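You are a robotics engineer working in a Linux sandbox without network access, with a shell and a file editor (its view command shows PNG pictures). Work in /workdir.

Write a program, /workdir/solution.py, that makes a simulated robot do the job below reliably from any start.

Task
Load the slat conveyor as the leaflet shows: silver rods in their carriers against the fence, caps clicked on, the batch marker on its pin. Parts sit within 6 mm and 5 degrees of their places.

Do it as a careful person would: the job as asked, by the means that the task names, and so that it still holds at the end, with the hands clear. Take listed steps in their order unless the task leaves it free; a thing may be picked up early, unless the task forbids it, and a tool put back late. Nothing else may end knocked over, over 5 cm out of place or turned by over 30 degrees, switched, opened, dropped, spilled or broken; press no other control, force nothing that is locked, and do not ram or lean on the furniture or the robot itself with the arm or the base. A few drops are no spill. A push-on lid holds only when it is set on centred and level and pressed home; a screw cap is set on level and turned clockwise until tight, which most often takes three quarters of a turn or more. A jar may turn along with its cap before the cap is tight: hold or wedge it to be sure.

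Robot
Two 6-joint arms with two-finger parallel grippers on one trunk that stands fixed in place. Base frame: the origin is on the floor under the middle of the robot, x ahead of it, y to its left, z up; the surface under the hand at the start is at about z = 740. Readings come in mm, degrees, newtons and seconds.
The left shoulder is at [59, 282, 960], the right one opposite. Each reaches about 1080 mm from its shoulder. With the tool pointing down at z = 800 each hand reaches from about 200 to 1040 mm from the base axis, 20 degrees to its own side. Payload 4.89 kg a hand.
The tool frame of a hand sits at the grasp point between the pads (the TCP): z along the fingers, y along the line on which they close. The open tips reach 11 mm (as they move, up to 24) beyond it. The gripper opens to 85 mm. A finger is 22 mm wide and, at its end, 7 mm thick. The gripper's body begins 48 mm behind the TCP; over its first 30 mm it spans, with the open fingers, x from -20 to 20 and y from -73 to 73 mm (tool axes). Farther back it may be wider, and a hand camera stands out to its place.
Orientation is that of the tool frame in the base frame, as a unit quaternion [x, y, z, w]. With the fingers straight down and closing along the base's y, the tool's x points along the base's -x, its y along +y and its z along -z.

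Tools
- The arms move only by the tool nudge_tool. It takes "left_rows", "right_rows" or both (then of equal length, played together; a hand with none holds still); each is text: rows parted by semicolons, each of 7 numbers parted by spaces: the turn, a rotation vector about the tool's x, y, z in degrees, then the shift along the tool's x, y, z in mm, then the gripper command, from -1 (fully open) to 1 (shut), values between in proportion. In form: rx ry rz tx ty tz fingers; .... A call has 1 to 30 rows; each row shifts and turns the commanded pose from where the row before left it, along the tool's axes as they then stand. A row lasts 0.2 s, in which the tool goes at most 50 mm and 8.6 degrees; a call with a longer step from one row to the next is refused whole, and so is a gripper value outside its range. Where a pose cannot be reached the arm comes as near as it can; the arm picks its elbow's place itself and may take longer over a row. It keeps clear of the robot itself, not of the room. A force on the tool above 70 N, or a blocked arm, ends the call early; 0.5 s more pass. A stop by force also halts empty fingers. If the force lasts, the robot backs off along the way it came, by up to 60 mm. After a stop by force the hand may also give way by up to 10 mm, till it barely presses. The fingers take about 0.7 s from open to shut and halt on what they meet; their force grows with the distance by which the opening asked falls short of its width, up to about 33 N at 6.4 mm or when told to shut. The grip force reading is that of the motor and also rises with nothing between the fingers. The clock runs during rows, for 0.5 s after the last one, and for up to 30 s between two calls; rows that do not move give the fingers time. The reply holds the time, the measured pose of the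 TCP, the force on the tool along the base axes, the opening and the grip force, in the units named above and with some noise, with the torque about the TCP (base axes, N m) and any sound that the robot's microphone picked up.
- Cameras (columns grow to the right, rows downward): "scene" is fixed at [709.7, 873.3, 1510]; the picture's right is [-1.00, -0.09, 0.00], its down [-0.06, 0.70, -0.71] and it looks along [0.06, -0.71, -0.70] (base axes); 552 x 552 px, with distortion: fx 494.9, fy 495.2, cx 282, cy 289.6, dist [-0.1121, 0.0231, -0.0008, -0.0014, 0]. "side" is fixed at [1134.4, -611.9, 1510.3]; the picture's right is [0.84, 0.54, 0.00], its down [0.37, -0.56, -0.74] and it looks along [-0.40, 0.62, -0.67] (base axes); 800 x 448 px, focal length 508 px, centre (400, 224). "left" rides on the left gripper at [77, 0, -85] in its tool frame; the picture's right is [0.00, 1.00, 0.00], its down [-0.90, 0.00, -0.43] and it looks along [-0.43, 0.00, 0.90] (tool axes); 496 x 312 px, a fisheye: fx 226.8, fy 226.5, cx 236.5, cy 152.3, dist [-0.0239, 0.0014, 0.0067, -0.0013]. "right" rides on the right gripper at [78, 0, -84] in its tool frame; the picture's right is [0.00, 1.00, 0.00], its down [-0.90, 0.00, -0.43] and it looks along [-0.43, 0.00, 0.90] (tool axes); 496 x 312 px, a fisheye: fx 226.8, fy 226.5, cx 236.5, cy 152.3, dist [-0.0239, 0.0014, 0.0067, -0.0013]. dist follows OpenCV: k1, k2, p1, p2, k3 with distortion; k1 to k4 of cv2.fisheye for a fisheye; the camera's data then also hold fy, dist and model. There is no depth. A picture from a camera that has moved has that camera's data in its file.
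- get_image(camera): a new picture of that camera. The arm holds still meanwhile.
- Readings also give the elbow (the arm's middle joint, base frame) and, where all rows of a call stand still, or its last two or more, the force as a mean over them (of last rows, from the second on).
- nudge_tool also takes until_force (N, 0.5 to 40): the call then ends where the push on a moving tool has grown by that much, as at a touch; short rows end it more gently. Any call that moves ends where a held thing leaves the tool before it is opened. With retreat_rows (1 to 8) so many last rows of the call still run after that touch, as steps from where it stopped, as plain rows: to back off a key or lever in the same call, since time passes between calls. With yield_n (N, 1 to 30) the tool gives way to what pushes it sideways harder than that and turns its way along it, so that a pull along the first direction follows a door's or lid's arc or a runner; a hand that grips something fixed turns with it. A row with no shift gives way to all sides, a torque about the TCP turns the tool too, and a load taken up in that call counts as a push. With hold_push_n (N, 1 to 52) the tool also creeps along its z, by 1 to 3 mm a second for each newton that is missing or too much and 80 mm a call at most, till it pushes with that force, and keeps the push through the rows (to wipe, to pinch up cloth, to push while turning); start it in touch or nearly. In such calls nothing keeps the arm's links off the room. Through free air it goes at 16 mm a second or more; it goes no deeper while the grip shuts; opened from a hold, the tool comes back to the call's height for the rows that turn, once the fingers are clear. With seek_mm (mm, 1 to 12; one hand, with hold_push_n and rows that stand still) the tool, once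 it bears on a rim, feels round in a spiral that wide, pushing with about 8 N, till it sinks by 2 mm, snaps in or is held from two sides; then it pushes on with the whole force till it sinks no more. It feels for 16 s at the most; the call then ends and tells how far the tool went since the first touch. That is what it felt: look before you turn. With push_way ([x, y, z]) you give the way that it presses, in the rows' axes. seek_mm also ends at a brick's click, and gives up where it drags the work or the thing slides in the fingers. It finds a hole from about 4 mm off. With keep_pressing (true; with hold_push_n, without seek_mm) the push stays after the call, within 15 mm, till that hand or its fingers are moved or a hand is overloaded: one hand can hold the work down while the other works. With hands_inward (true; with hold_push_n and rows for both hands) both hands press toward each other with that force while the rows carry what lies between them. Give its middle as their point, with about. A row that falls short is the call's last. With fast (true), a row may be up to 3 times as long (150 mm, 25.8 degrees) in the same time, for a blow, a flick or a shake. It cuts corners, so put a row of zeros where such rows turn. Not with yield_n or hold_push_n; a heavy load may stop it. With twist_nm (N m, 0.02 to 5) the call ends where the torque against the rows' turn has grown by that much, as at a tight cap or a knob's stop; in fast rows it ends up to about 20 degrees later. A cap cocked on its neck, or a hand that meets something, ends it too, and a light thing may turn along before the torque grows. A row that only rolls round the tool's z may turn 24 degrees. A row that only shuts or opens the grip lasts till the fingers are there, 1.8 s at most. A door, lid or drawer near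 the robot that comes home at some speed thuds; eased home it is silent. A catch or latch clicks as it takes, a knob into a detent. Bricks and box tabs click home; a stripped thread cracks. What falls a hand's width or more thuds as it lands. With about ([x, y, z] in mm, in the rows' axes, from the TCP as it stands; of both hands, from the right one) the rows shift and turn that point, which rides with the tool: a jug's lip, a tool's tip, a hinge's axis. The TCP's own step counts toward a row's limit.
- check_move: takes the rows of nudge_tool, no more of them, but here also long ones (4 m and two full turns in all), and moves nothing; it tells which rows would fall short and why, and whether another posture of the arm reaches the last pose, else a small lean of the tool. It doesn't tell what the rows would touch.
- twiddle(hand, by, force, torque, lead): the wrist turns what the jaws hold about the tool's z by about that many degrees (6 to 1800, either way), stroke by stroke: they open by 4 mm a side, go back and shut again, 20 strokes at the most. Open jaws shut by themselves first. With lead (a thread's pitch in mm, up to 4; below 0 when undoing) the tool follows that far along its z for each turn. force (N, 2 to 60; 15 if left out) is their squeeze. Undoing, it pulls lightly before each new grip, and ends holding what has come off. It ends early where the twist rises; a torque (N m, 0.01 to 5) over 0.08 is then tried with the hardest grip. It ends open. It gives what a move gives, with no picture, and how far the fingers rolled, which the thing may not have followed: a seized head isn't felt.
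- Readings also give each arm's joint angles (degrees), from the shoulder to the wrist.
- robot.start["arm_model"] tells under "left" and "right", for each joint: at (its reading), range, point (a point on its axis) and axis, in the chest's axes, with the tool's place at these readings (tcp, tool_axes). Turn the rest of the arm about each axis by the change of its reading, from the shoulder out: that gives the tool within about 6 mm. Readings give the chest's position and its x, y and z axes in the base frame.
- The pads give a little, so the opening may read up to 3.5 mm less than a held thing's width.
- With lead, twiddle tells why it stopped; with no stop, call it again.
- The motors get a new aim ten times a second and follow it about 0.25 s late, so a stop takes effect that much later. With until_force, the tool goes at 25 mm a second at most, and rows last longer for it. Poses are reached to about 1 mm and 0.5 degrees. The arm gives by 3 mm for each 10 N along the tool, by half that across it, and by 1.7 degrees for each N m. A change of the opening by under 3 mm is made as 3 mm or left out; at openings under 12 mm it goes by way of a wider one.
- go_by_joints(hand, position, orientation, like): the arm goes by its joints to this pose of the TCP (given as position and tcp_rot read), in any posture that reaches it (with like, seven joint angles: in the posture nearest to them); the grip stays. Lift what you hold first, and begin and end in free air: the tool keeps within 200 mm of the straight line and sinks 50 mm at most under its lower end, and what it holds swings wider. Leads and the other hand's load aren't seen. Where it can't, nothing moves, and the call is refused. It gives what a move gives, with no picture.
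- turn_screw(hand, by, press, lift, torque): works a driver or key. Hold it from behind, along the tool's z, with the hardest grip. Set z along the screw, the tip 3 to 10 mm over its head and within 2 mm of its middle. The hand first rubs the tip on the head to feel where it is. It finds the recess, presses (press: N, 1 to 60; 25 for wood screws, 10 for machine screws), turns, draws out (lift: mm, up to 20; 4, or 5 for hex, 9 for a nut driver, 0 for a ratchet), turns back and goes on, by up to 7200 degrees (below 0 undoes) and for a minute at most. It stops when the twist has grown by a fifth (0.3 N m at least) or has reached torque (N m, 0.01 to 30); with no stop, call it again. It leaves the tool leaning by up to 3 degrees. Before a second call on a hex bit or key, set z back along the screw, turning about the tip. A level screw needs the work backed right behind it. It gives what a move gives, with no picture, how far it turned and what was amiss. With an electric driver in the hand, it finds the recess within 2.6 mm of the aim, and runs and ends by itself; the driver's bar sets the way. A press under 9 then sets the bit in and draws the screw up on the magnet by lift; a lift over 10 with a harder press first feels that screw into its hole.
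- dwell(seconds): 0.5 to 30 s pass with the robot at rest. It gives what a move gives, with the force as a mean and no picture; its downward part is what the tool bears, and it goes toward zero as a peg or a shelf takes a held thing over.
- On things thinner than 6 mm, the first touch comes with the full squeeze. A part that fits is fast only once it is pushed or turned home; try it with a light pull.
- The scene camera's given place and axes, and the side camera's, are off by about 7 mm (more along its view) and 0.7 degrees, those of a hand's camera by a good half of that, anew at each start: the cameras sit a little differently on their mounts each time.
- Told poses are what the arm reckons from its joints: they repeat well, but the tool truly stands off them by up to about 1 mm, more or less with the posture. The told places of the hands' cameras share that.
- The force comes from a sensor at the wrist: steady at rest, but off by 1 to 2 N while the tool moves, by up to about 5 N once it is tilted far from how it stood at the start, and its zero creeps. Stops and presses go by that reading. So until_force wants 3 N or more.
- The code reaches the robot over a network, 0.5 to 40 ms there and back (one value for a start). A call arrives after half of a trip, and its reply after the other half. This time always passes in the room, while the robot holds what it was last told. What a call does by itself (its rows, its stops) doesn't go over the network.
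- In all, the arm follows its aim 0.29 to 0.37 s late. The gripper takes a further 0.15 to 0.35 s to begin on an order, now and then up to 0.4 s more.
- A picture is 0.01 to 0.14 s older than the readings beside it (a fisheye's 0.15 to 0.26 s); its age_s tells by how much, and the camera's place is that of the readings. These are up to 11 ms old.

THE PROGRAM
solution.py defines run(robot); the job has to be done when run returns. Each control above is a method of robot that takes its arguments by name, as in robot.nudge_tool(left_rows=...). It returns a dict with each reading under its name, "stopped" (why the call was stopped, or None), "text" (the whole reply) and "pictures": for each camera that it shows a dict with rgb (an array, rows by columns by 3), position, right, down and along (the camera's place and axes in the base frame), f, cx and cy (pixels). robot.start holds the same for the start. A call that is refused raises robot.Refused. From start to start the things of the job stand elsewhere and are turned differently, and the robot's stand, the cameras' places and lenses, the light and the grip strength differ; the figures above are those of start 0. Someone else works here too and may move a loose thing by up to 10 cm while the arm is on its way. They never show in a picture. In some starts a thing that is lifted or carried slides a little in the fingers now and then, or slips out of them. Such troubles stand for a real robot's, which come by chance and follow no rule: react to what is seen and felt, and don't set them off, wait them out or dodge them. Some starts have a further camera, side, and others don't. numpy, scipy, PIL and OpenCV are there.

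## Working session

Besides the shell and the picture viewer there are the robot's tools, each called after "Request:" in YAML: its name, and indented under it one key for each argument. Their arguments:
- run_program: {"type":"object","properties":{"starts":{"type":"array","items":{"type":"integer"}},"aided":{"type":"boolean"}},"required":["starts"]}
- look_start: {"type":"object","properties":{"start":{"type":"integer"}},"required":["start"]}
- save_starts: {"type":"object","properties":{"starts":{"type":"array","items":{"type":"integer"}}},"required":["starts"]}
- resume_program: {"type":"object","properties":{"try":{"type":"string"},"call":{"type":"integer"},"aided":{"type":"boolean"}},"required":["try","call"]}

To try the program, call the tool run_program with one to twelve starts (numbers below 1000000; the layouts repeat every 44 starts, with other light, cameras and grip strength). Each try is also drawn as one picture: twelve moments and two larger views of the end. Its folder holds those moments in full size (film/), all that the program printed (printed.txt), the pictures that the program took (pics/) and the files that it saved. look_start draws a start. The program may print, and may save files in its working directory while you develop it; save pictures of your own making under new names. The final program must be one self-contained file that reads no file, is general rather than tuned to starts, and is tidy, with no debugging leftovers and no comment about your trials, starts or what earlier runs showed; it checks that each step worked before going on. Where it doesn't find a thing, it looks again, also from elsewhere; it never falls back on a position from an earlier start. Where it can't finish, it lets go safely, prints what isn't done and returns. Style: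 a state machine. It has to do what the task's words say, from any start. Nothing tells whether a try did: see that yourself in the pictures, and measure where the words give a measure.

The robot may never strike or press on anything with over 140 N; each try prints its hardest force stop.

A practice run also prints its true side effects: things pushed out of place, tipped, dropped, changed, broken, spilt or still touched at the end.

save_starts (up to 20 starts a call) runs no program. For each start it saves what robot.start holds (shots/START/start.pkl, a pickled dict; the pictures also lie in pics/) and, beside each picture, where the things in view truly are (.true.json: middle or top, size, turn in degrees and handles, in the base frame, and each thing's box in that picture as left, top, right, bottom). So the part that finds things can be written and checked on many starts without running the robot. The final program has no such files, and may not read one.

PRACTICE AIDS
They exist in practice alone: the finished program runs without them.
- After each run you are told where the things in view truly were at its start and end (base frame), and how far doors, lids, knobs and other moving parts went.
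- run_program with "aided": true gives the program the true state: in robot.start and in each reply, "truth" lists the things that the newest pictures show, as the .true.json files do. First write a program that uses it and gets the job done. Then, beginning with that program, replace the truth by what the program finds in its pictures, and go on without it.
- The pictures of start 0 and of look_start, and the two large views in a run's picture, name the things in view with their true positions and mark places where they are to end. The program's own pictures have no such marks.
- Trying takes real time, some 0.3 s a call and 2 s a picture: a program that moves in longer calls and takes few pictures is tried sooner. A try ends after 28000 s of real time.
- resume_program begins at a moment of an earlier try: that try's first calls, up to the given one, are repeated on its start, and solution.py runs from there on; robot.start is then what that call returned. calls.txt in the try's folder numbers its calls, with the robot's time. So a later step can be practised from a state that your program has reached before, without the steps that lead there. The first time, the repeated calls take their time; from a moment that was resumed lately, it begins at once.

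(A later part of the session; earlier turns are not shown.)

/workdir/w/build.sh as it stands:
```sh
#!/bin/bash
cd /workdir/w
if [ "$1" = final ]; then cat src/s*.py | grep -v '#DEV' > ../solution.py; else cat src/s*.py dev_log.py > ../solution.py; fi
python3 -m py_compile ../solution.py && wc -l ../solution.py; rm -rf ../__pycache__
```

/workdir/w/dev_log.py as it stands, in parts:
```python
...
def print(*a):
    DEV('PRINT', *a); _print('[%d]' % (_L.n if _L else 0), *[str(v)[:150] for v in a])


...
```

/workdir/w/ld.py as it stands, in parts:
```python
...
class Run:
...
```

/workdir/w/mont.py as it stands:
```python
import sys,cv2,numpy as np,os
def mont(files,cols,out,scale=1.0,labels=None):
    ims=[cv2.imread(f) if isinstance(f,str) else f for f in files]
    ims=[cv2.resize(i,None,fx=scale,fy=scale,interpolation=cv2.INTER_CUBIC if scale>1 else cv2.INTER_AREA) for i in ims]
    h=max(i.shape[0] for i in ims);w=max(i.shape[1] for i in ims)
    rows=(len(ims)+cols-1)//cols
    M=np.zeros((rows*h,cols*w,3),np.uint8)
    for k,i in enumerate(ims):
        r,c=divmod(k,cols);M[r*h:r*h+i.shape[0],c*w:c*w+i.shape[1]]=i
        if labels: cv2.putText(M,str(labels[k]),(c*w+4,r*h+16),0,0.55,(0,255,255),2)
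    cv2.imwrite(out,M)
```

Request:
run_program:
  starts: [452,453,454,455,456,457,458,459,460,461,462,463]

```text
start 452: the program ran to its end; ended at 732 s after 413 calls; force stops 0; side effects: none; picture: runs/031_start452/film.png
truly, at the start (base frame, mm): medium silver rod middle [745.0, -223.0, 752.0], turned -91.0 degrees; thin silver rod middle [700.0, 572.0, 750.0], turned -119.0 degrees; thick silver rod middle [793.0, 402.0, 756.0], turned 86.0 degrees; thin silver rod middle [708.0, -166.0, 750.0], turned 82.0 degrees; medium silver rod middle [735.0, 476.0, 752.0], turned -92.0 degrees; thick silver rod middle [748.0, -336.0, 756.0], turned 121.0 degrees; thin silver rod middle [741.0, 275.0, 750.0], turned -76.0 degrees; batch marker middle [1047.0, 417.0, 771.0], turned -9.0 degrees; blue rod cap middle [696.0, 152.0, 749.0], turned -175.0 degrees; red rod cap middle [662.0, 7.0, 749.0], turned -41.0 degrees; yellow rod cap middle [755.0, -103.0, 749.0], turned -105.0 degrees; red rod cap middle [625.0, 211.0, 749.0], turned 146.0 degrees; blue rod cap middle [770.0, -27.0, 749.0], turned 43.0 degrees; yellow rod cap middle [773.0, 133.0, 749.0], turned -34.0 degrees; red rod cap middle [722.0, 29.0, 749.0], turned 71.0 degrees
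truly, at the end (base frame, mm): medium silver rod middle [876.0, 13.0, 843.0], turned -90.0 degrees; thin silver rod middle [876.0, 187.0, 841.0], turned -90.0 degrees; thick silver rod middle [876.0, 129.0, 847.0], turned -90.0 degrees; thin silver rod middle [876.0, -104.0, 841.0], turned -90.0 degrees; medium silver rod middle [876.0, 245.0, 843.0], turned -90.0 degrees; thick silver rod middle [876.0, -45.0, 847.0], turned -90.0 degrees; thin silver rod middle [876.0, 71.0, 841.0], turned -90.0 degrees; batch marker middle [909.0, 303.0, 846.0], turned -10.0 degrees; blue rod cap middle [793.0, 245.0, 843.0], turned 90.0 degrees; red rod cap middle [793.0, 71.0, 841.0], turned -90.0 degrees; yellow rod cap middle [793.0, -45.0, 847.0], turned 90.0 degrees; red rod cap middle [793.0, 187.0, 841.0], turned 90.0 degrees; blue rod cap middle [793.0, 13.0, 843.0], turned -90.0 degrees; yellow rod cap middle [793.0, 129.0, 847.0], turned 90.0 degrees; red rod cap middle [793.0, -104.0, 841.0], turned -90.0 degrees

start 453: the program ran to its end; ended at 924 s after 501 calls; force stops 0; side effects: none; picture: runs/031_start453/film.png
truly, at the start (base frame, mm): medium silver rod middle [839.0, -418.0, 752.0], turned -115.0 degrees; thin silver rod middle [747.0, 423.0, 750.0], turned -102.0 degrees; thick silver rod middle [721.0, 260.0, 756.0], turned 85.0 degrees; thin silver rod middle [775.0, -312.0, 750.0], turned 74.0 degrees; medium silver rod middle [711.0, 328.0, 752.0], turned -83.0 degrees; thick silver rod middle [815.0, -535.0, 756.0], turned 80.0 degrees; thin silver rod middle [698.0, 206.0, 750.0], turned -86.0 degrees; batch marker middle [895.0, 348.0, 771.0], turned -25.0 degrees; blue rod cap middle [767.0, 116.0, 749.0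], turned 106.0 degrees; red rod cap middle [677.0, -176.0, 749.0], turned 32.0 degrees; yellow rod cap middle [791.0, -101.0, 749.0], turned 153.0 degrees; red rod cap middle [634.0, 94.0, 749.0], turned -154.0 degrees; blue rod cap middle [645.0, -254.0, 749.0], turned -174.0 degrees; yellow rod cap middle [644.0, -12.0, 749.0], turned 73.0 degrees; red rod cap middle [612.0, -73.0, 749.0], turned -35.0 degrees
truly, at the end (base frame, mm): medium silver rod middle [876.0, -137.0, 843.0], turned -90.0 degrees; thin silver rod middle [876.0, 37.0, 841.0], turned -90.0 degrees; thick silver rod middle [876.0, -21.0, 847.0], turned -90.0 degrees; thin silver rod middle [876.0, -252.0, 841.0], turned -90.0 degrees; medium silver rod middle [876.0, 95.0, 843.0], turned -90.0 degrees; thick silver rod middle [876.0, -195.0, 847.0], turned -90.0 degrees; thin silver rod middle [876.0, -79.0, 841.0], turned -90.0 degrees; batch marker middle [908.0, 153.0, 846.0], turned -25.0 degrees; blue rod cap middle [793.0, 95.0, 843.0], turned -90.0 degrees; red rod cap middle [793.0, -252.0, 841.0], turned 90.0 degrees; yellow rod cap middle [793.0, -194.0, 847.0], turned 90.0 degrees; red rod cap middle [793.0, 36.0, 841.0], turned -90.0 degrees; blue rod cap middle [793.0, -137.0, 843.0], turned -90.0 degrees; yellow rod cap middle [793.0, -21.0, 847.0], turned 90.0 degrees; red rod cap middle [793.0, -78.0, 841.0], turned -90.0 degrees
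carry: a move ended early (stopped in row 22 (right hand): the held thing left the tool; the commanded pose is now the measured one)
grasp: the red cap is no longer where it was

start 454: the program ran to its end; ended at 844 s after 497 calls; force stops 0; side effects: none; picture: runs/031_start454/film.png
truly, at the start (base frame, mm): medium silver rod middle [777.0, -275.0, 752.0], turned -109.0 degrees; thin silver rod middle [778.0, 574.0, 750.0], turned -88.0 degrees; thick silver rod middle [684.0, 415.0, 756.0], turned 83.0 degrees; thin silver rod middle [676.0, -181.0, 750.0], turned 91.0 degrees; medium silver rod middle [702.0, 481.0, 752.0], turned -93.0 degrees; thick silver rod middle [789.0, -383.0, 756.0], turned 89.0 degrees; thin silver rod middle [647.0, 349.0, 750.0], turned -91.0 degrees; batch marker middle [817.0, 390.0, 771.0], turned -134.0 degrees; blue rod cap middle [630.0, 286.0, 749.0], turned 53.0 degrees; red rod cap middle [595.0, 117.0, 749.0], turned 154.0 degrees; yellow rod cap middle [584.0, -132.0, 749.0], turned 91.0 degrees; red rod cap middle [692.0, 278.0, 749.0], turned 52.0 degrees; blue rod cap middle [663.0, -119.0, 749.0], turned -104.0 degrees; yellow rod cap middle [648.0, 128.0, 749.0], turned -86.0 degrees; red rod cap middle [597.0, 67.0, 749.0], turned 90.0 degrees
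truly, at the end (base frame, mm): medium silver rod middle [826.0, 13.0, 843.0], turned -90.0 degrees; thin silver rod middle [826.0, 187.0, 841.0], turned -90.0 degrees; thick silver rod middle [826.0, 128.0, 847.0], turned -90.0 degrees; thin silver rod middle [826.0, -104.0, 841.0], turned -90.0 degrees; medium silver rod middle [826.0, 245.0, 843.0], turned -90.0 degrees; thick silver rod middle [826.0, -46.0, 847.0], turned -90.0 degrees; thin silver rod middle [826.0, 70.0, 841.0], turned -90.0 degrees; batch marker middle [858.0, 304.0, 846.0], turned -43.0 degrees; blue rod cap middle [743.0, 244.0, 843.0], turned 90.0 degrees; red rod cap middle [743.0, 70.0, 841.0], turned 90.0 degrees; yellow rod cap middle [743.0, -45.0, 847.0], turned 90.0 degrees; red rod cap middle [743.0, 187.0, 841.0], turned -90.0 degrees; blue rod cap middle [743.0, 13.0, 843.0], turned -90.0 degrees; yellow rod cap middle [743.0, 128.0, 847.0], turned 90.0 degrees; red rod cap middle [743.0, -104.0, 841.0], turned 90.0 degrees
set marker: the marker does not go onto its pin

start 455: the program ran to its end; ended at 787 s after 441 calls; force stops 0; side effects: none; picture: runs/031_start455/film.png
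truly, at the start (base frame, mm): medium silver rod middle [745.0, -338.0, 752.0], turned -88.0 degrees; thin silver rod middle [855.0, 510.0, 750.0], turned -103.0 degrees; thick silver rod middle [745.0, 308.0, 756.0], turned 85.0 degrees; thin silver rod middle [758.0, -285.0, 750.0], turned 85.0 degrees; medium silver rod middle [757.0, 383.0, 752.0], turned -87.0 degrees; thick silver rod middle [831.0, -444.0, 756.0], turned 125.0 degrees; thin silver rod middle [720.0, 231.0, 750.0], turned -90.0 degrees; batch marker middle [1066.0, 314.0, 771.0], turned -133.0 degrees; blue rod cap middle [752.0, 82.0, 749.0], turned -4.0 degrees; red rod cap middle [674.0, -124.0, 749.0], turned -32.0 degrees; yellow rod cap middle [727.0, -85.0, 749.0], turned 162.0 degrees; red rod cap middle [674.0, 75.0, 749.0], turned -38.0 degrees; blue rod cap middle [646.0, -174.0, 749.0], turned 152.0 degrees; yellow rod cap middle [765.0, 15.0, 749.0], turned -7.0 degrees; red rod cap middle [643.0, 122.0, 749.0], turned -145.0 degrees
truly, at the end (base frame, mm): medium silver rod middle [876.0, -87.0, 843.0], turned -90.0 degrees; thin silver rod middle [876.0, 87.0, 841.0], turned -90.0 degrees; thick silver rod middle [876.0, 30.0, 847.0], turned -90.0 degrees; thin silver rod middle [876.0, -203.0, 841.0], turned -90.0 degrees; medium silver rod middle [876.0, 145.0, 843.0], turned -90.0 degrees; thick silver rod middle [876.0, -144.0, 847.0], turned -90.0 degrees; thin silver rod middle [876.0, -29.0, 841.0], turned -90.0 degrees; batch marker middle [908.0, 203.0, 846.0], turned -133.0 degrees; blue rod cap middle [793.0, 145.0, 843.0], turned -90.0 degrees; red rod cap middle [793.0, -203.0, 841.0], turned -90.0 degrees; yellow rod cap middle [793.0, 30.0, 847.0], turned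 90.0 degrees; red rod cap middle [793.0, -30.0, 841.0], turned -90.0 degrees; blue rod cap middle [793.0, -87.0, 843.0], turned 90.0 degrees; yellow rod cap middle [793.0, -144.0, 847.0], turned 90.0 degrees; red rod cap middle [793.0, 86.0, 841.0], turned -90.0 degrees

start 456: the program ran to its end; ended at 951 s after 525 calls; force stops 0; side effects: none; picture: runs/031_start456/film.png
truly, at the start (base frame, mm): medium silver rod middle [723.0, -361.0, 752.0], turned -112.0 degrees; thin silver rod middle [655.0, 449.0, 750.0], turned -64.0 degrees; thick silver rod middle [707.0, 306.0, 756.0], turned 83.0 degrees; thin silver rod middle [708.0, -265.0, 750.0], turned 84.0 degrees; medium silver rod middle [692.0, 368.0, 752.0], turned -87.0 degrees; thick silver rod middle [764.0, -454.0, 756.0], turned 89.0 degrees; thin silver rod middle [679.0, 246.0, 750.0], turned -89.0 degrees; batch marker middle [863.0, 310.0, 771.0], turned -77.0 degrees; blue rod cap middle [698.0, 106.0, 749.0], turned 75.0 degrees; red rod cap middle [657.0, -164.0, 749.0], turned -68.0 degrees; yellow rod cap middle [678.0, -94.0, 749.0], turned 83.0 degrees; red rod cap middle [582.0, 62.0, 749.0], turned -154.0 degrees; blue rod cap middle [693.0, -3.0, 749.0], turned 164.0 degrees; yellow rod cap middle [636.0, 10.0, 749.0], turned 21.0 degrees; red rod cap middle [578.0, -99.0, 749.0], turned 154.0 degrees
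truly, at the end (base frame, mm): medium silver rod middle [826.0, -87.0, 843.0], turned -90.0 degrees; thin silver rod middle [826.0, 87.0, 841.0], turned -90.0 degrees; thick silver rod middle [826.0, 28.0, 847.0], turned -90.0 degrees; thin silver rod middle [826.0, -203.0, 841.0], turned -90.0 degrees; medium silver rod middle [826.0, 145.0, 843.0], turned -90.0 degrees; thick silver rod middle [826.0, -145.0, 847.0], turned -90.0 degrees; thin silver rod middle [826.0, -30.0, 841.0], turned -90.0 degrees; batch marker middle [858.0, 203.0, 846.0], turned -33.0 degrees; blue rod cap middle [743.0, 145.0, 843.0], turned -90.0 degrees; red rod cap middle [743.0, -203.0, 841.0], turned -91.0 degrees; yellow rod cap middle [743.0, -146.0, 847.0], turned -90.0 degrees; red rod cap middle [743.0, 87.0, 841.0], turned -90.0 degrees; blue rod cap middle [743.0, -87.0, 843.0], turned -90.0 degrees; yellow rod cap middle [743.0, 28.0, 847.0], turned -90.0 degrees; red rod cap middle [743.0, -29.0, 841.0], turned 90.0 degrees
grasp: the blue cap is no longer where it was
grasp: a move ended early (stopped in row 9 (right hand): the held thing left the tool; the commanded pose is now the measured one)

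start 457: the program ran to its end; ended at 742 s after 407 calls; force stops 0; side effects: none; picture: runs/031_start457/film.png
truly, at the start (base frame, mm): medium silver rod middle [812.0, -345.0, 752.0], turned -90.0 degrees; thin silver rod middle [813.0, 503.0, 750.0], turned -118.0 degrees; thick silver rod middle [703.0, 302.0, 756.0], turned 88.0 degrees; thin silver rod middle [763.0, -231.0, 750.0], turned 117.0 degrees; medium silver rod middle [805.0, 376.0, 752.0], turned -91.0 degrees; thick silver rod middle [723.0, -427.0, 756.0], turned 66.0 degrees; thin silver rod middle [733.0, 223.0, 750.0], turned -96.0 degrees; batch marker middle [851.0, 307.0, 771.0], turned 69.0 degrees; blue rod cap middle [729.0, 75.0, 749.0], turned 105.0 degrees; red rod cap middle [643.0, 70.0, 749.0], turned 64.0 degrees; yellow rod cap middle [635.0, -200.0, 749.0], turned -91.0 degrees; red rod cap middle [632.0, 158.0, 749.0], turned 51.0 degrees; blue rod cap middle [666.0, -120.0, 749.0], turned -18.0 degrees; yellow rod cap middle [753.0, -65.0, 749.0], turned -168.0 degrees; red rod cap middle [632.0, -39.0, 749.0], turned -70.0 degrees
truly, at the end (base frame, mm): medium silver rod middle [876.0, -87.0, 843.0], turned -90.0 degrees; thin silver rod middle [876.0, 87.0, 841.0], turned -90.0 degrees; thick silver rod middle [876.0, 29.0, 847.0], turned -90.0 degrees; thin silver rod middle [876.0, -203.0, 841.0], turned -90.0 degrees; medium silver rod middle [876.0, 145.0, 843.0], turned -90.0 degrees; thick silver rod middle [876.0, -145.0, 847.0], turned -90.0 degrees; thin silver rod middle [876.0, -29.0, 841.0], turned -90.0 degrees; batch marker middle [908.0, 203.0, 846.0], turned 114.0 degrees; blue rod cap middle [793.0, 145.0, 843.0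], turned -90.0 degrees; red rod cap middle [793.0, -29.0, 841.0], turned 90.0 degrees; yellow rod cap middle [793.0, 29.0, 847.0], turned -90.0 degrees; red rod cap middle [793.0, 87.0, 841.0], turned 90.0 degrees; blue rod cap middle [793.0, -87.0, 843.0], turned -90.0 degrees; yellow rod cap middle [793.0, -144.0, 847.0], turned 90.0 degrees; red rod cap middle [793.0, -203.0, 841.0], turned -90.0 degrees

start 458: the program ran to its end; ended at 809 s after 453 calls; force stops 0; side effects: none; picture: runs/031_start458/film.png
truly, at the start (base frame, mm): medium silver rod middle [665.0, -278.0, 752.0], turned -90.0 degrees; thin silver rod middle [686.0, 531.0, 750.0], turned -55.0 degrees; thick silver rod middle [656.0, 355.0, 756.0], turned 87.0 degrees; thin silver rod middle [752.0, -221.0, 750.0], turned 90.0 degrees; medium silver rod middle [651.0, 424.0, 752.0], turned -89.0 degrees; thick silver rod middle [714.0, -358.0, 756.0], turned 80.0 degrees; thin silver rod middle [655.0, 296.0, 750.0], turned -92.0 degrees; batch marker middle [898.0, 361.0, 771.0], turned -152.0 degrees; blue rod cap middle [675.0, 107.0, 749.0], turned -66.0 degrees; red rod cap middle [564.0, 99.0, 749.0], turned 91.0 degrees; yellow rod cap middle [625.0, -129.0, 749.0], turned -4.0 degrees; red rod cap middle [725.0, 109.0, 749.0], turned 102.0 degrees; blue rod cap middle [628.0, -61.0, 749.0], turned 178.0 degrees; yellow rod cap middle [758.0, -10.0, 749.0], turned -95.0 degrees; red rod cap middle [696.0, 53.0, 749.0], turned -167.0 degrees
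truly, at the end (base frame, mm): medium silver rod middle [826.0, -37.0, 843.0], turned -90.0 degrees; thin silver rod middle [826.0, 137.0, 841.0], turned -90.0 degrees; thick silver rod middle [826.0, 79.0, 847.0], turned -90.0 degrees; thin silver rod middle [826.0, -154.0, 841.0], turned -90.0 degrees; medium silver rod middle [826.0, 195.0, 843.0], turned -90.0 degrees; thick silver rod middle [826.0, -95.0, 847.0], turned -90.0 degrees; thin silver rod middle [826.0, 20.0, 841.0], turned -90.0 degrees; batch marker middle [858.0, 253.0, 846.0], turned -107.0 degrees; blue rod cap middle [743.0, 195.0, 843.0], turned 90.0 degrees; red rod cap middle [743.0, 136.0, 841.0], turned 90.0 degrees; yellow rod cap middle [743.0, -95.0, 847.0], turned -90.0 degrees; red rod cap middle [743.0, 20.0, 841.0], turned 90.0 degrees; blue rod cap middle [743.0, -36.0, 843.0], turned 89.0 degrees; yellow rod cap middle [743.0, 78.0, 847.0], turned 90.0 degrees; red rod cap middle [743.0, -154.0, 841.0], turned 90.0 degrees

start 459: the program ran to its end; ended at 783 s after 424 calls; force stops 0; side effects: none; picture: runs/031_start459/film.png
truly, at the start (base frame, mm): medium silver rod middle [782.0, -348.0, 752.0], turned -100.0 degrees; thin silver rod middle [735.0, 482.0, 750.0], turned -70.0 degrees; thick silver rod middle [680.0, 304.0, 756.0], turned 94.0 degrees; thin silver rod middle [727.0, -274.0, 750.0], turned 84.0 degrees; medium silver rod middle [662.0, 384.0, 752.0], turned -88.0 degrees; thick silver rod middle [729.0, -440.0, 756.0], turned 112.0 degrees; thin silver rod middle [705.0, 237.0, 750.0], turned -85.0 degrees; batch marker middle [884.0, 342.0, 771.0], turned -137.0 degrees; blue rod cap middle [661.0, -12.0, 749.0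], turned -139.0 degrees; red rod cap middle [652.0, -88.0, 749.0], turned 70.0 degrees; yellow rod cap middle [606.0, -186.0, 749.0], turned -129.0 degrees; red rod cap middle [639.0, 167.0, 749.0], turned 77.0 degrees; blue rod cap middle [715.0, 9.0, 749.0], turned 39.0 degrees; yellow rod cap middle [670.0, 80.0, 749.0], turned 81.0 degrees; red rod cap middle [587.0, -134.0, 749.0], turned -95.0 degrees
truly, at the end (base frame, mm): medium silver rod middle [826.0, -86.0, 843.0], turned -90.0 degrees; thin silver rod middle [826.0, 87.0, 841.0], turned -90.0 degrees; thick silver rod middle [826.0, 29.0, 847.0], turned -90.0 degrees; thin silver rod middle [826.0, -203.0, 841.0], turned -90.0 degrees; medium silver rod middle [826.0, 144.0, 843.0], turned -90.0 degrees; thick silver rod middle [826.0, -145.0, 847.0], turned -90.0 degrees; thin silver rod middle [826.0, -29.0, 841.0], turned -90.0 degrees; batch marker middle [858.0, 203.0, 846.0], turned -137.0 degrees; blue rod cap middle [743.0, 144.0, 843.0], turned -90.0 degrees; red rod cap middle [743.0, -203.0, 841.0], turned 90.0 degrees; yellow rod cap middle [743.0, -145.0, 847.0], turned -90.0 degrees; red rod cap middle [743.0, 86.0, 841.0], turned 90.0 degrees; blue rod cap middle [743.0, -86.0, 843.0], turned -90.0 degrees; yellow rod cap middle [743.0, 29.0, 847.0], turned -90.0 degrees; red rod cap middle [743.0, -29.0, 841.0], turned -90.0 degrees

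start 460: the program ran to its end; ended at 808 s after 434 calls; force stops 0; side effects: none; picture: runs/031_start460/film.png
truly, at the start (base frame, mm): medium silver rod middle [783.0, -241.0, 752.0], turned -85.0 degrees; thin silver rod middle [830.0, 561.0, 750.0], turned -86.0 degrees; thick silver rod middle [717.0, 399.0, 756.0], turned 90.0 degrees; thin silver rod middle [726.0, -183.0, 750.0], turned 83.0 degrees; medium silver rod middle [709.0, 466.0, 752.0], turned -101.0 degrees; thick silver rod middle [822.0, -341.0, 756.0], turned 64.0 degrees; thin silver rod middle [725.0, 350.0, 750.0], turned -90.0 degrees; batch marker middle [941.0, 421.0, 771.0], turned -170.0 degrees; blue rod cap middle [692.0, 224.0, 749.0], turned -43.0 degrees; red rod cap middle [762.0, 56.0, 749.0], turned -37.0 degrees; yellow rod cap middle [640.0, -39.0, 749.0], turned 93.0 degrees; red rod cap middle [638.0, 282.0, 749.0], turned 30.0 degrees; blue rod cap middle [775.0, -24.0, 749.0], turned 172.0 degrees; yellow rod cap middle [707.0, 143.0, 749.0], turned 142.0 degrees; red rod cap middle [780.0, 167.0, 749.0], turned 140.0 degrees
truly, at the end (base frame, mm): medium silver rod middle [876.0, 13.0, 843.0], turned -90.0 degrees; thin silver rod middle [876.0, 186.0, 841.0], turned -90.0 degrees; thick silver rod middle [876.0, 129.0, 847.0], turned -90.0 degrees; thin silver rod middle [876.0, -103.0, 841.0], turned -90.0 degrees; medium silver rod middle [876.0, 245.0, 843.0], turned -90.0 degrees; thick silver rod middle [876.0, -45.0, 847.0], turned -90.0 degrees; thin silver rod middle [876.0, 71.0, 841.0], turned -90.0 degrees; batch marker middle [908.0, 303.0, 846.0], turned -155.0 degrees; blue rod cap middle [793.0, 245.0, 843.0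], turned 90.0 degrees; red rod cap middle [793.0, -103.0, 841.0], turned 90.0 degrees; yellow rod cap middle [793.0, -45.0, 847.0], turned 90.0 degrees; red rod cap middle [793.0, 186.0, 841.0], turned 90.0 degrees; blue rod cap middle [793.0, 13.0, 843.0], turned 90.0 degrees; yellow rod cap middle [793.0, 128.0, 847.0], turned -90.0 degrees; red rod cap middle [793.0, 71.0, 841.0], turned -90.0 degrees

start 461: the program ran to its end; ended at 847 s after 463 calls; force stops 0; side effects: none; picture: runs/031_start461/film.png
truly, at the start (base frame, mm): medium silver rod middle [521.0, -279.0, 752.0], turned -96.0 degrees; thin silver rod middle [555.0, 508.0, 750.0], turned -98.0 degrees; thick silver rod middle [501.0, 358.0, 756.0], turned 89.0 degrees; thin silver rod middle [550.0, -183.0, 750.0], turned 95.0 degrees; medium silver rod middle [529.0, 420.0, 752.0], turned -93.0 degrees; thick silver rod middle [626.0, -362.0, 756.0], turned 74.0 degrees; thin silver rod middle [563.0, 233.0, 750.0], turned -57.0 degrees; batch marker middle [655.0, 333.0, 771.0], turned -124.0 degrees; blue rod cap middle [433.0, 188.0, 749.0], turned -12.0 degrees; red rod cap middle [625.0, 100.0, 749.0], turned -63.0 degrees; yellow rod cap middle [440.0, -31.0, 749.0], turned 174.0 degrees; red rod cap middle [418.0, 287.0, 749.0], turned 92.0 degrees; blue rod cap middle [537.0, -117.0, 749.0], turned -73.0 degrees; yellow rod cap middle [474.0, 111.0, 749.0], turned 40.0 degrees; red rod cap middle [495.0, -50.0, 749.0], turned 169.0 degrees
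truly, at the end (base frame, mm): medium silver rod middle [676.0, -37.0, 843.0], turned -90.0 degrees; thin silver rod middle [676.0, 136.0, 841.0], turned -90.0 degrees; thick silver rod middle [676.0, 78.0, 847.0], turned -90.0 degrees; thin silver rod middle [676.0, -153.0, 841.0], turned -90.0 degrees; medium silver rod middle [676.0, 195.0, 843.0], turned -90.0 degrees; thick silver rod middle [676.0, -95.0, 847.0], turned -90.0 degrees; thin silver rod middle [676.0, 21.0, 841.0], turned -90.0 degrees; batch marker middle [708.0, 253.0, 846.0], turned -67.0 degrees; blue rod cap middle [593.0, 194.0, 843.0], turned -90.0 degrees; red rod cap middle [593.0, 21.0, 841.0], turned -90.0 degrees; yellow rod cap middle [593.0, -96.0, 847.0], turned 90.0 degrees; red rod cap middle [593.0, 136.0, 841.0], turned 90.0 degrees; blue rod cap middle [593.0, -37.0, 843.0], turned -90.0 degrees; yellow rod cap middle [593.0, 78.0, 847.0], turned 90.0 degrees; red rod cap middle [593.0, -154.0, 841.0], turned -90.0 degrees
grasp: the blue cap is no longer where it was

start 462: the program ran to its end; ended at 853 s after 467 calls; force stops 0; side effects: none; picture: runs/031_start462/film.png
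truly, at the start (base frame, mm): medium silver rod middle [726.0, -379.0, 752.0], turned -87.0 degrees; thin silver rod middle [657.0, 404.0, 750.0], turned -99.0 degrees; thick silver rod middle [663.0, 251.0, 756.0], turned 92.0 degrees; thin silver rod middle [654.0, -267.0, 750.0], turned 104.0 degrees; medium silver rod middle [650.0, 315.0, 752.0], turned -96.0 degrees; thick silver rod middle [649.0, -491.0, 756.0], turned 55.0 degrees; thin silver rod middle [684.0, 124.0, 750.0], turned -87.0 degrees; batch marker middle [868.0, 289.0, 771.0], turned -145.0 degrees; blue rod cap middle [768.0, -45.0, 749.0], turned 92.0 degrees; red rod cap middle [617.0, -159.0, 749.0], turned 150.0 degrees; yellow rod cap middle [780.0, -124.0, 749.0], turned -149.0 degrees; red rod cap middle [562.0, 105.0, 749.0], turned 113.0 degrees; blue rod cap middle [727.0, -202.0, 749.0], turned 128.0 degrees; yellow rod cap middle [578.0, 51.0, 749.0], turned 174.0 degrees; red rod cap middle [630.0, 56.0, 749.0], turned 103.0 degrees
truly, at the end (base frame, mm): medium silver rod middle [826.0, -137.0, 843.0], turned -90.0 degrees; thin silver rod middle [826.0, 37.0, 841.0], turned -90.0 degrees; thick silver rod middle [826.0, -21.0, 847.0], turned -90.0 degrees; thin silver rod middle [826.0, -253.0, 841.0], turned -90.0 degrees; medium silver rod middle [826.0, 94.0, 843.0], turned -90.0 degrees; thick silver rod middle [826.0, -195.0, 847.0], turned -90.0 degrees; thin silver rod middle [825.0, -80.0, 841.0], turned -90.0 degrees; batch marker middle [858.0, 152.0, 846.0], turned -146.0 degrees; blue rod cap middle [743.0, 94.0, 843.0], turned -90.0 degrees; red rod cap middle [743.0, -253.0, 841.0], turned 90.0 degrees; yellow rod cap middle [743.0, -195.0, 847.0],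 turned 90.0 degrees; red rod cap middle [743.0, 36.0, 841.0], turned 90.0 degrees; blue rod cap middle [743.0, -137.0, 843.0], turned -90.0 degrees; yellow rod cap middle [743.0, -22.0, 847.0], turned 90.0 degrees; red rod cap middle [742.0, -80.0, 841.0], turned 90.0 degrees

start 463: the program ran to its end; ended at 782 s after 427 calls; force stops 0; side effects: none; picture: runs/031_start463/film.png
truly, at the start (base frame, mm): medium silver rod middle [724.0, -266.0, 752.0], turned -87.0 degrees; thin silver rod middle [778.0, 579.0, 750.0], turned -121.0 degrees; thick silver rod middle [666.0, 398.0, 756.0], turned 92.0 degrees; thin silver rod middle [803.0, -201.0, 750.0], turned 79.0 degrees; medium silver rod middle [701.0, 460.0, 752.0], turned -83.0 degrees; thick silver rod middle [776.0, -362.0, 756.0], turned 61.0 degrees; thin silver rod middle [680.0, 339.0, 750.0], turned -86.0 degrees; batch marker middle [837.0, 383.0, 771.0], turned -142.0 degrees; blue rod cap middle [706.0, 251.0, 749.0], turned -28.0 degrees; red rod cap middle [582.0, 149.0, 749.0], turned 179.0 degrees; yellow rod cap middle [627.0, -167.0, 749.0], turned -174.0 degrees; red rod cap middle [601.0, 285.0, 749.0], turned -36.0 degrees; blue rod cap middle [704.0, -17.0, 749.0], turned -3.0 degrees; yellow rod cap middle [704.0, 183.0, 749.0], turned -41.0 degrees; red rod cap middle [751.0, 44.0, 749.0], turned 42.0 degrees
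truly, at the end (base frame, mm): medium silver rod middle [826.0, 13.0, 843.0], turned -90.0 degrees; thin silver rod middle [826.0, 187.0, 841.0], turned -90.0 degrees; thick silver rod middle [826.0, 129.0, 847.0], turned -90.0 degrees; thin silver rod middle [826.0, -104.0, 841.0], turned -90.0 degrees; medium silver rod middle [826.0, 245.0, 843.0], turned -90.0 degrees; thick silver rod middle [826.0, -46.0, 847.0], turned -90.0 degrees; thin silver rod middle [826.0, 70.0, 841.0], turned -90.0 degrees; batch marker middle [858.0, 303.0, 846.0], turned 129.0 degrees; blue rod cap middle [743.0, 245.0, 843.0], turned -90.0 degrees; red rod cap middle [743.0, 70.0, 841.0], turned 90.0 degrees; yellow rod cap middle [743.0, -46.0, 847.0], turned -90.0 degrees; red rod cap middle [743.0, 187.0, 841.0], turned -90.0 degrees; blue rod cap middle [743.0, 13.0, 843.0], turned -90.0 degrees; yellow rod cap middle [743.0, 128.0, 847.0], turned 90.0 degrees; red rod cap middle [743.0, -104.0, 841.0], turned -90.0 degrees
```

```bash
cd /workdir/runs/031_start454; awk '$1>195 && $1<300 {printf "%s:%s%s ", $1,$2,($4=="get_image"?"P":"")}' calls.txt; echo; ls pics | grep png | awk -F_ '$1>205 && $1<345' | tr '\n' ' '
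```

```text
196:357.5 197:363.2 198:363.2P 199:368.6 200:369.4 201:373.4 202:373.4P 203:374.9 204:376.9 205:376.9P 206:379.2 207:380.6 208:383.0 209:387.1 210:387.1P 211:388.8 212:389.8 213:390.8 214:391.9 215:392.9 216:395.5 217:396.5 218:397.9 219:398.9 220:400.0 221:401.0 222:402.0 223:404.6 224:405.6 225:407.0 226:408.0 227:410.3 228:411.3 229:412.7 230:413.7 231:414.8 232:415.8 233:416.8 234:419.1 235:420.1 236:421.6 237:422.6 238:423.6 239:426.1 240:427.1 241:428.5 242:431.0 243:432.0 244:433.4 245:434.4 246:435.4 247:436.4 248:437.4 249:439.7 250:440.7 251:442.1 252:443.2 253:444.2 254:445.2 255:446.2 256:448.6 257:449.6 258:451.1 259:452.1 260:453.1 261:454.1 262:455.1 263:457.3 264:458.3 265:459.7 266:460.7 267:461.8 268:462.8 269:463.8 270:466.2 271:467.2 272:468.6 273:470.9 274:471.9 275:472.8 276:475.4 277:477.4 278:477.4P 279:479.2 280:480.2 281:481.2 282:482.2 283:483.2 284:485.6 285:486.7 286:488.1 287:489.1 288:490.1 289:491.1 290:492.1 291:494.6 292:495.6 293:497.0 294:498.0 295:499.1 296:500.1 297:501.1 298:503.5 299:504.6 
206_right.png 209_right.png 212_right.png 232_right.png 237_left.png 240_left.png 245_left.png 317_left.png 
```

```bash
cd /workdir/runs/031_start454; awk '$1>=299 && $1<335 {printf "%s:%s%s ", $1,$2,($4=="get_image"?"P":"")}' calls.txt; echo; n=$(ls pics | grep png | awk -F_ '$1>317' | head -1); cd /workdir/w; python3 -c "
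import cv2
from mont import mont
d='/workdir/runs/031_start454/pics/'
ns=['240_left','245_left','317_left','$n'[:-4]]
mont([cv2.imread(d+n+'.png')[70:312,140:340] for n in ns],4,'m1.png',1.7,ns)
"
```

```text
299:504.6 300:506.0 301:507.0 302:508.0 303:509.0 304:510.0 305:515.0 306:516.4 307:518.7 308:520.1 309:520.1P 310:521.1 311:524.5 312:524.5P 313:526.0 314:528.0 315:528.0P 316:529.2 317:531.4 318:532.6 319:535.0 320:538.6 321:538.6P 322:540.4 323:541.4 324:542.4 325:543.5 326:544.5 327:548.3 328:550.9 329:551.9 330:553.5 331:555.3 332:557.0 333:557.0P 334:558.1 
```

View /workdir/w/m1.png

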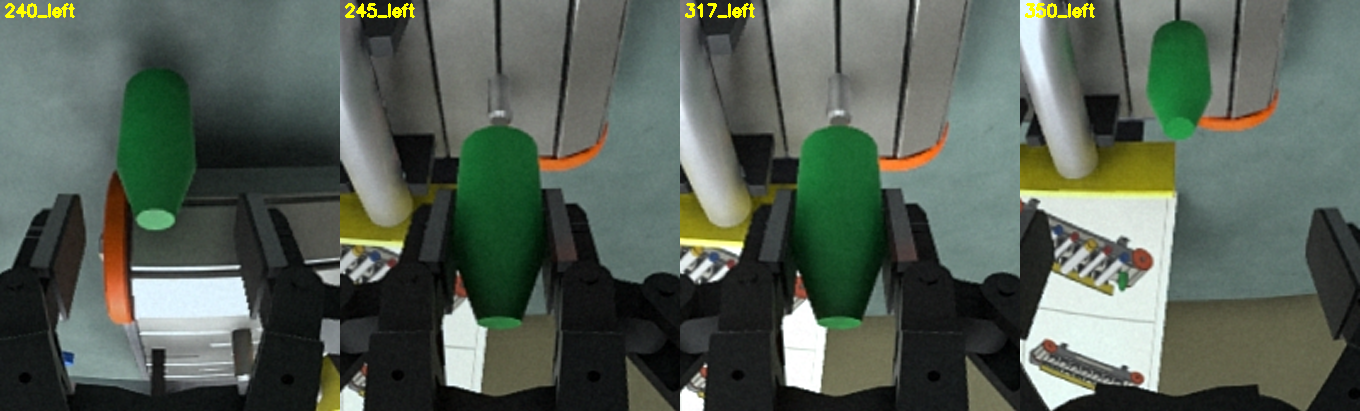

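```bash
cd /workdir/runs; for f in 02[1-8]*/dev.txt 030*/dev.txt; do grep "threaded marker" $f | wc -l; done | sort -n | uniq -c; for f in 02[1-8]*/dev.txt 030*/dev.txt; do if [ $(grep -c "threaded marker" $f) -gt 1 ]; then echo $f; grep -E "hold marker|threaded marker" $f | cut -c1-150; fi; done | head -40
```

```text
      1 0
     30 1
      1 2
      3 3
      1 8
      1 34
021_start104/dev.txt
241 t424 hold marker@[ -0.7 202.9 150.5]^[0.0, 0.01, -1.0] fit(marker@[ -1.6 202.4 150.2]^[0.0, 0.01, -1.0] q1.00 n31)
247 t433 threaded marker [0. 0. 0.] 18.13 [ 1.4 -1.3 -1.4]
254 t445 threaded marker [1.6 0.  0. ] -0.58 [ 0.1 -0.4  0.6]
021_start132/dev.txt
227 t412 hold marker@[ -0.6 203.2 150.8]^[0.01, -0.01, -1.0] fit(marker@[ -1.1 203.  150.8]^[0.01, -0.01, -1.0] q1.00 n30)
231 t420 threaded marker [0. 0. 0.] 11.43 [-0.5  1.5  1. ]
237 t428 threaded marker [1.6 0.  0. ] 21.97 [-4.2  1.4 -0.7]
244 t438 threaded marker [-1.6  0.   0. ] 13.50 [ 4.   1.3 -1.2]
251 t449 threaded marker [0.  1.6 0. ] 11.43 [-0.5  0.5  0.9]
258 t460 threaded marker [ 0.  -1.6  0. ] 11.33 [-1.4  2.6 -0.1]
265 t468 threaded marker [1.9 1.9 0. ] 32.90 [-1.1  1.3 -0.1]
272 t476 threaded marker [-1.9 -1.9  0. ] 33.00 [-1.1  2.2 -0.3]
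279 t486 threaded marker [ 1.9 -1.9  0. ] 24.83 [-2.8  6.5  0.3]
286 t494 threaded marker [-1.9  1.9  0. ] 30.83 [-0.6  1.3 -0.9]
291 t501 threaded marker [3.3 0.  0. ] 23.35 [-3.7  0.9  0.5]
298 t511 threaded marker [-3.3  0.   0. ] 24.14 [3.2 1.6 1.3]
303 t517 hold marker@[ -1.8 203.1 151.1]^[-0.01, -0.01, -1.0] fit(marker@[ -2.6 203.5 141.3]^[-0.01, -0.01, -1.0] q0.62 n40)
305 t521 threaded marker [0. 0. 0.] 30.34 [-0.6  1.6  1.2]
308 t525 threaded marker [1.6 0.  0. ] 30.44 [-1.2  1.5  0.5]
312 t530 threaded marker [-1.6  0.   0. ] 29.06 [-1.6  0.9  0.2]
316 t535 threaded marker [0.  1.6 0. ] 30.44 [-1.3  1.6  0.5]
323 t544 threaded marker [ 0.  -1.6  0. ] 30.54 [-0.8  1.4  0.3]
330 t552 threaded marker [1.9 1.9 0. ] 30.83 [-0.8  1.2  1. ]
337 t561 threaded marker [-1.9 -1.9  0. ] 28.77 [-1.   2.8  0.8]
344 t570 threaded marker [ 1.9 -1.9  0. ] 30.54 [-0.6  0.8  1.3]
347 t574 threaded marker [-1.9  1.9  0. ] 29.06 [-2.3  1.1  0.4]
354 t583 threaded marker [3.3 0.  0. ] 30.93 [-0.5  0.9  0.5]
361 t593 threaded marker [-3.3  0.   0. ] 16.06 [0.7 1.5 0. ]
366 t600 hold marker@[ -0.4 203.2 151.5]^[0.0, -0.01, -1.0] fit(marker@[  0.2 203.  148.3]^[0.0, -0.01, -1.0] q0.53 n40)
368 t603 threaded marker [0. 0. 0.] 28.96 [-1.5  0.9  0.9]
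371 t608 threaded marker [1.6 0.  0. ] 29.45 [-0.7  1.4  0.8]
375 t615 threaded marker [-1.6  0.   0. ] 12.32 [ 0.2  1.6 -0.7]
382 t624 threaded marker [0.  1.6 0. ] 29.36 [-0.8  1.2  0.7]
388 t631 threaded marker [ 0.  -1.6  0. ] 29.26 [-0.6  1.4  0.6]
395 t640 threaded marker [1.9 1.9 0. ] 29.36 [-1.   0.8  0.8]
399 t645 threaded marker [-1.9 -1.9  0. ] 27.39 [-1.9  1.9  0.5]
405 t653 threaded marker [ 1.9 -1.9  0. ] 29.75 [-1.1  2.3  0.6]
412 t662 threaded marker [-1.9  1.9  0. ] 27.09 [-2.2  1.2  0. ]
419 t670 threaded marker [3.3 0.  0. ] 29.85 [-0.8  1.4  0.9]
```

```bash
cd /workdir/w; cat > z6.py <<'E'
from ld import *
E=[]
for d in sorted(glob.glob('/workdir/runs/02[1-8]*/log.pkl')+glob.glob('/workdir/runs/030*/log.pkl')):
    try: R=Run(d.split('/')[-2])
    except Exception as e: continue
    for n,k,v in R.notes:
        if k=='hold' and len(v)>1 and v[0][1]=='marker' and v[0][3][2]>130:
            tr=[x for x in R.L[n][2].get('truth',[]) if 'marker' in x['name']]
            if not tr: continue
            t=np.array(tr[0]['centre'],float);o=np.array([round((R.f.place[0]-8)/50)*50+8,round(R.f.place[1]/50)*50,740])
            t=t-o
            E.append(np.r_[v[0][3]-t,v[1][1][3]-t,v[1][2],tr[0]['tilt']])
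E=np.array(E);print(len(E));print('mean',E.mean(0));print('std',E.std(0));print('max',abs(E).max(0))
print(E[np.argsort(-np.hypot(E[:,3],E[:,4]))[:8]])
E
python3 z6.py
```

```text
39
mean [ 0.63  0.02  0.64  0.21 -0.    0.61  0.96  0.56]
std [0.84 0.62 2.59 0.62 0.42 0.99 0.1  1.71]
max [ 2.73  1.76 14.07  1.83  1.1   4.26  1.    8.  ]
[[ 0.23 -0.28  2.64  1.83 -1.1   2.46  0.85  0.  ]
 [ 2.28 -0.12  0.51  1.44 -0.61  0.2   1.    1.  ]
 [ 1.56 -0.26  0.45  1.32 -0.03  2.22  0.85  0.  ]
 [ 0.08 -0.19  1.69 -1.15 -0.02  0.91  1.    3.  ]
 [-0.31 -1.12 -0.2  -1.   -0.39  0.29  1.    0.  ]
 [ 0.6  -0.55 -0.53  0.86  0.53  0.27  1.    0.  ]
 [-0.22  0.92  0.2  -0.91  0.42  1.44  1.    0.  ]
 [-0.72 -0.78 -1.85 -0.03 -0.99 -1.27  1.    1.  ]]
```

```bash
cd /workdir/w; ./build.sh
```

```text
2018 ../solution.py
```

Request:
run_program:
  starts: [454]
  aided: true

```text
start 454: the program ran to its end; ended at 732 s after 415 calls; force stops 0; side effects: none; picture: runs/032_start454/film.png
truly, at the start (base frame, mm): medium silver rod middle [777.0, -275.0, 752.0], turned -109.0 degrees; thin silver rod middle [778.0, 574.0, 750.0], turned -88.0 degrees; thick silver rod middle [684.0, 415.0, 756.0], turned 83.0 degrees; thin silver rod middle [676.0, -181.0, 750.0], turned 91.0 degrees; medium silver rod middle [702.0, 481.0, 752.0], turned -93.0 degrees; thick silver rod middle [789.0, -383.0, 756.0], turned 89.0 degrees; thin silver rod middle [647.0, 349.0, 750.0], turned -91.0 degrees; batch marker middle [817.0, 390.0, 771.0], turned -134.0 degrees; blue rod cap middle [630.0, 286.0, 749.0], turned 53.0 degrees; red rod cap middle [595.0, 117.0, 749.0], turned 154.0 degrees; yellow rod cap middle [584.0, -132.0, 749.0], turned 91.0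 degrees; red rod cap middle [692.0, 278.0, 749.0], turned 52.0 degrees; blue rod cap middle [663.0, -119.0, 749.0], turned -104.0 degrees; yellow rod cap middle [648.0, 128.0, 749.0], turned -86.0 degrees; red rod cap middle [597.0, 67.0, 749.0], turned 90.0 degrees
truly, at the end (base frame, mm): medium silver rod middle [826.0, 13.0, 843.0], turned -90.0 degrees; thin silver rod middle [826.0, 187.0, 841.0], turned -90.0 degrees; thick silver rod middle [826.0, 128.0, 847.0], turned -90.0 degrees; thin silver rod middle [826.0, -103.0, 841.0], turned -90.0 degrees; medium silver rod middle [826.0, 245.0, 843.0], turned -90.0 degrees; thick silver rod middle [826.0, -45.0, 847.0], turned -90.0 degrees; thin silver rod middle [826.0, 70.0, 841.0], turned -90.0 degrees; batch marker middle [858.0, 303.0, 846.0], turned -43.0 degrees; blue rod cap middle [743.0, 245.0, 843.0], turned 90.0 degrees; red rod cap middle [743.0, 70.0, 841.0], turned 90.0 degrees; yellow rod cap middle [743.0, -45.0, 847.0], turned 90.0 degrees; red rod cap middle [743.0, 186.0, 841.0], turned -90.0 degrees; blue rod cap middle [743.0, 14.0, 843.0], turned -90.0 degrees; yellow rod cap middle [743.0, 128.0, 847.0], turned 90.0 degrees; red rod cap middle [743.0, -103.0, 841.0], turned 90.0 degrees
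```

```bash
cd /workdir/w; cp final_v3.py ../solution.py; d=$(ls -d ../runs/032*_start454|tail -1); grep -E "calibrated|(plan|inspect|hold|threaded|home|width) .{0,8}marker" $d/dev.txt | cut -c1-190 | head -24; cat > z7.py <<E
from ld import *
R=Run('$(basename $d)')
for n,k,v in R.notes:
    if k in('hold','threaded') and 'marker' in str(v[0]):
        tr=[x for x in R.L[n][2].get('truth',[]) if 'marker' in x['name']]
        print(n,k,[(x['centre'],x['tilt'],x['yaw']) for x in tr])
E
python3 z7.py | head -16
```

```text
28 t47 calibrated [858.8 100.  740.   -0. ] 0.86
203 t365 plan 7 left marker@[-40.7 289.4  31. ]^[0.0, 0.0, -1.0] [-40.7 293.2  41.5 -90.   20. ] 52.00 drop(marker@[  0.  203.  106.2]^[-0.0, -0.0, -1.0] y0 True)
207 t376 inspect marker@[-40.7 289.4  31. ]^[0.0, 0.0, -1.0] fit(marker@[-40.9 287.   31. ]^[0.0, 0.0, -1.0] q0.91 n65)
210 t379 inspect marker@[-40.9 287.   31. ]^[0.0, 0.0, -1.0] fit(marker@[-40.4 287.   31. ]^[0.0, 0.0, -1.0] q0.94 n63)
213 t384 width marker 28.00 [-0.3  0.  -0.2]
216 t391 hold marker@[ -0.  203.1 150.2]^[0.0, 0.01, -1.0] fit(marker@[ -1.8 202.9 150.6]^[0.0, 0.01, -1.0] q1.00 n31)
222 t402 threaded marker [0. 0. 0.] 0.20 [-0.2 -0.7  2.3]
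226 t407 home marker [-0.  -0.1 -0.4] 1.00 51 1.00
414 t723 home marker [-0.8 -0.1  1.6] 1.00 112 0.98
216 hold [([856.0, 303.0, 890.0], 0, -43.0)]
222 threaded [([857.0, 303.0, 846.0], 1, -43.0)]
```

```bash
cd /workdir; md5sum solution.py w/final_v3.py
```

```text
1e8565bad8fba774fe5f00c10c7b4f8d  solution.py
1e8565bad8fba774fe5f00c10c7b4f8d  w/final_v3.py
```

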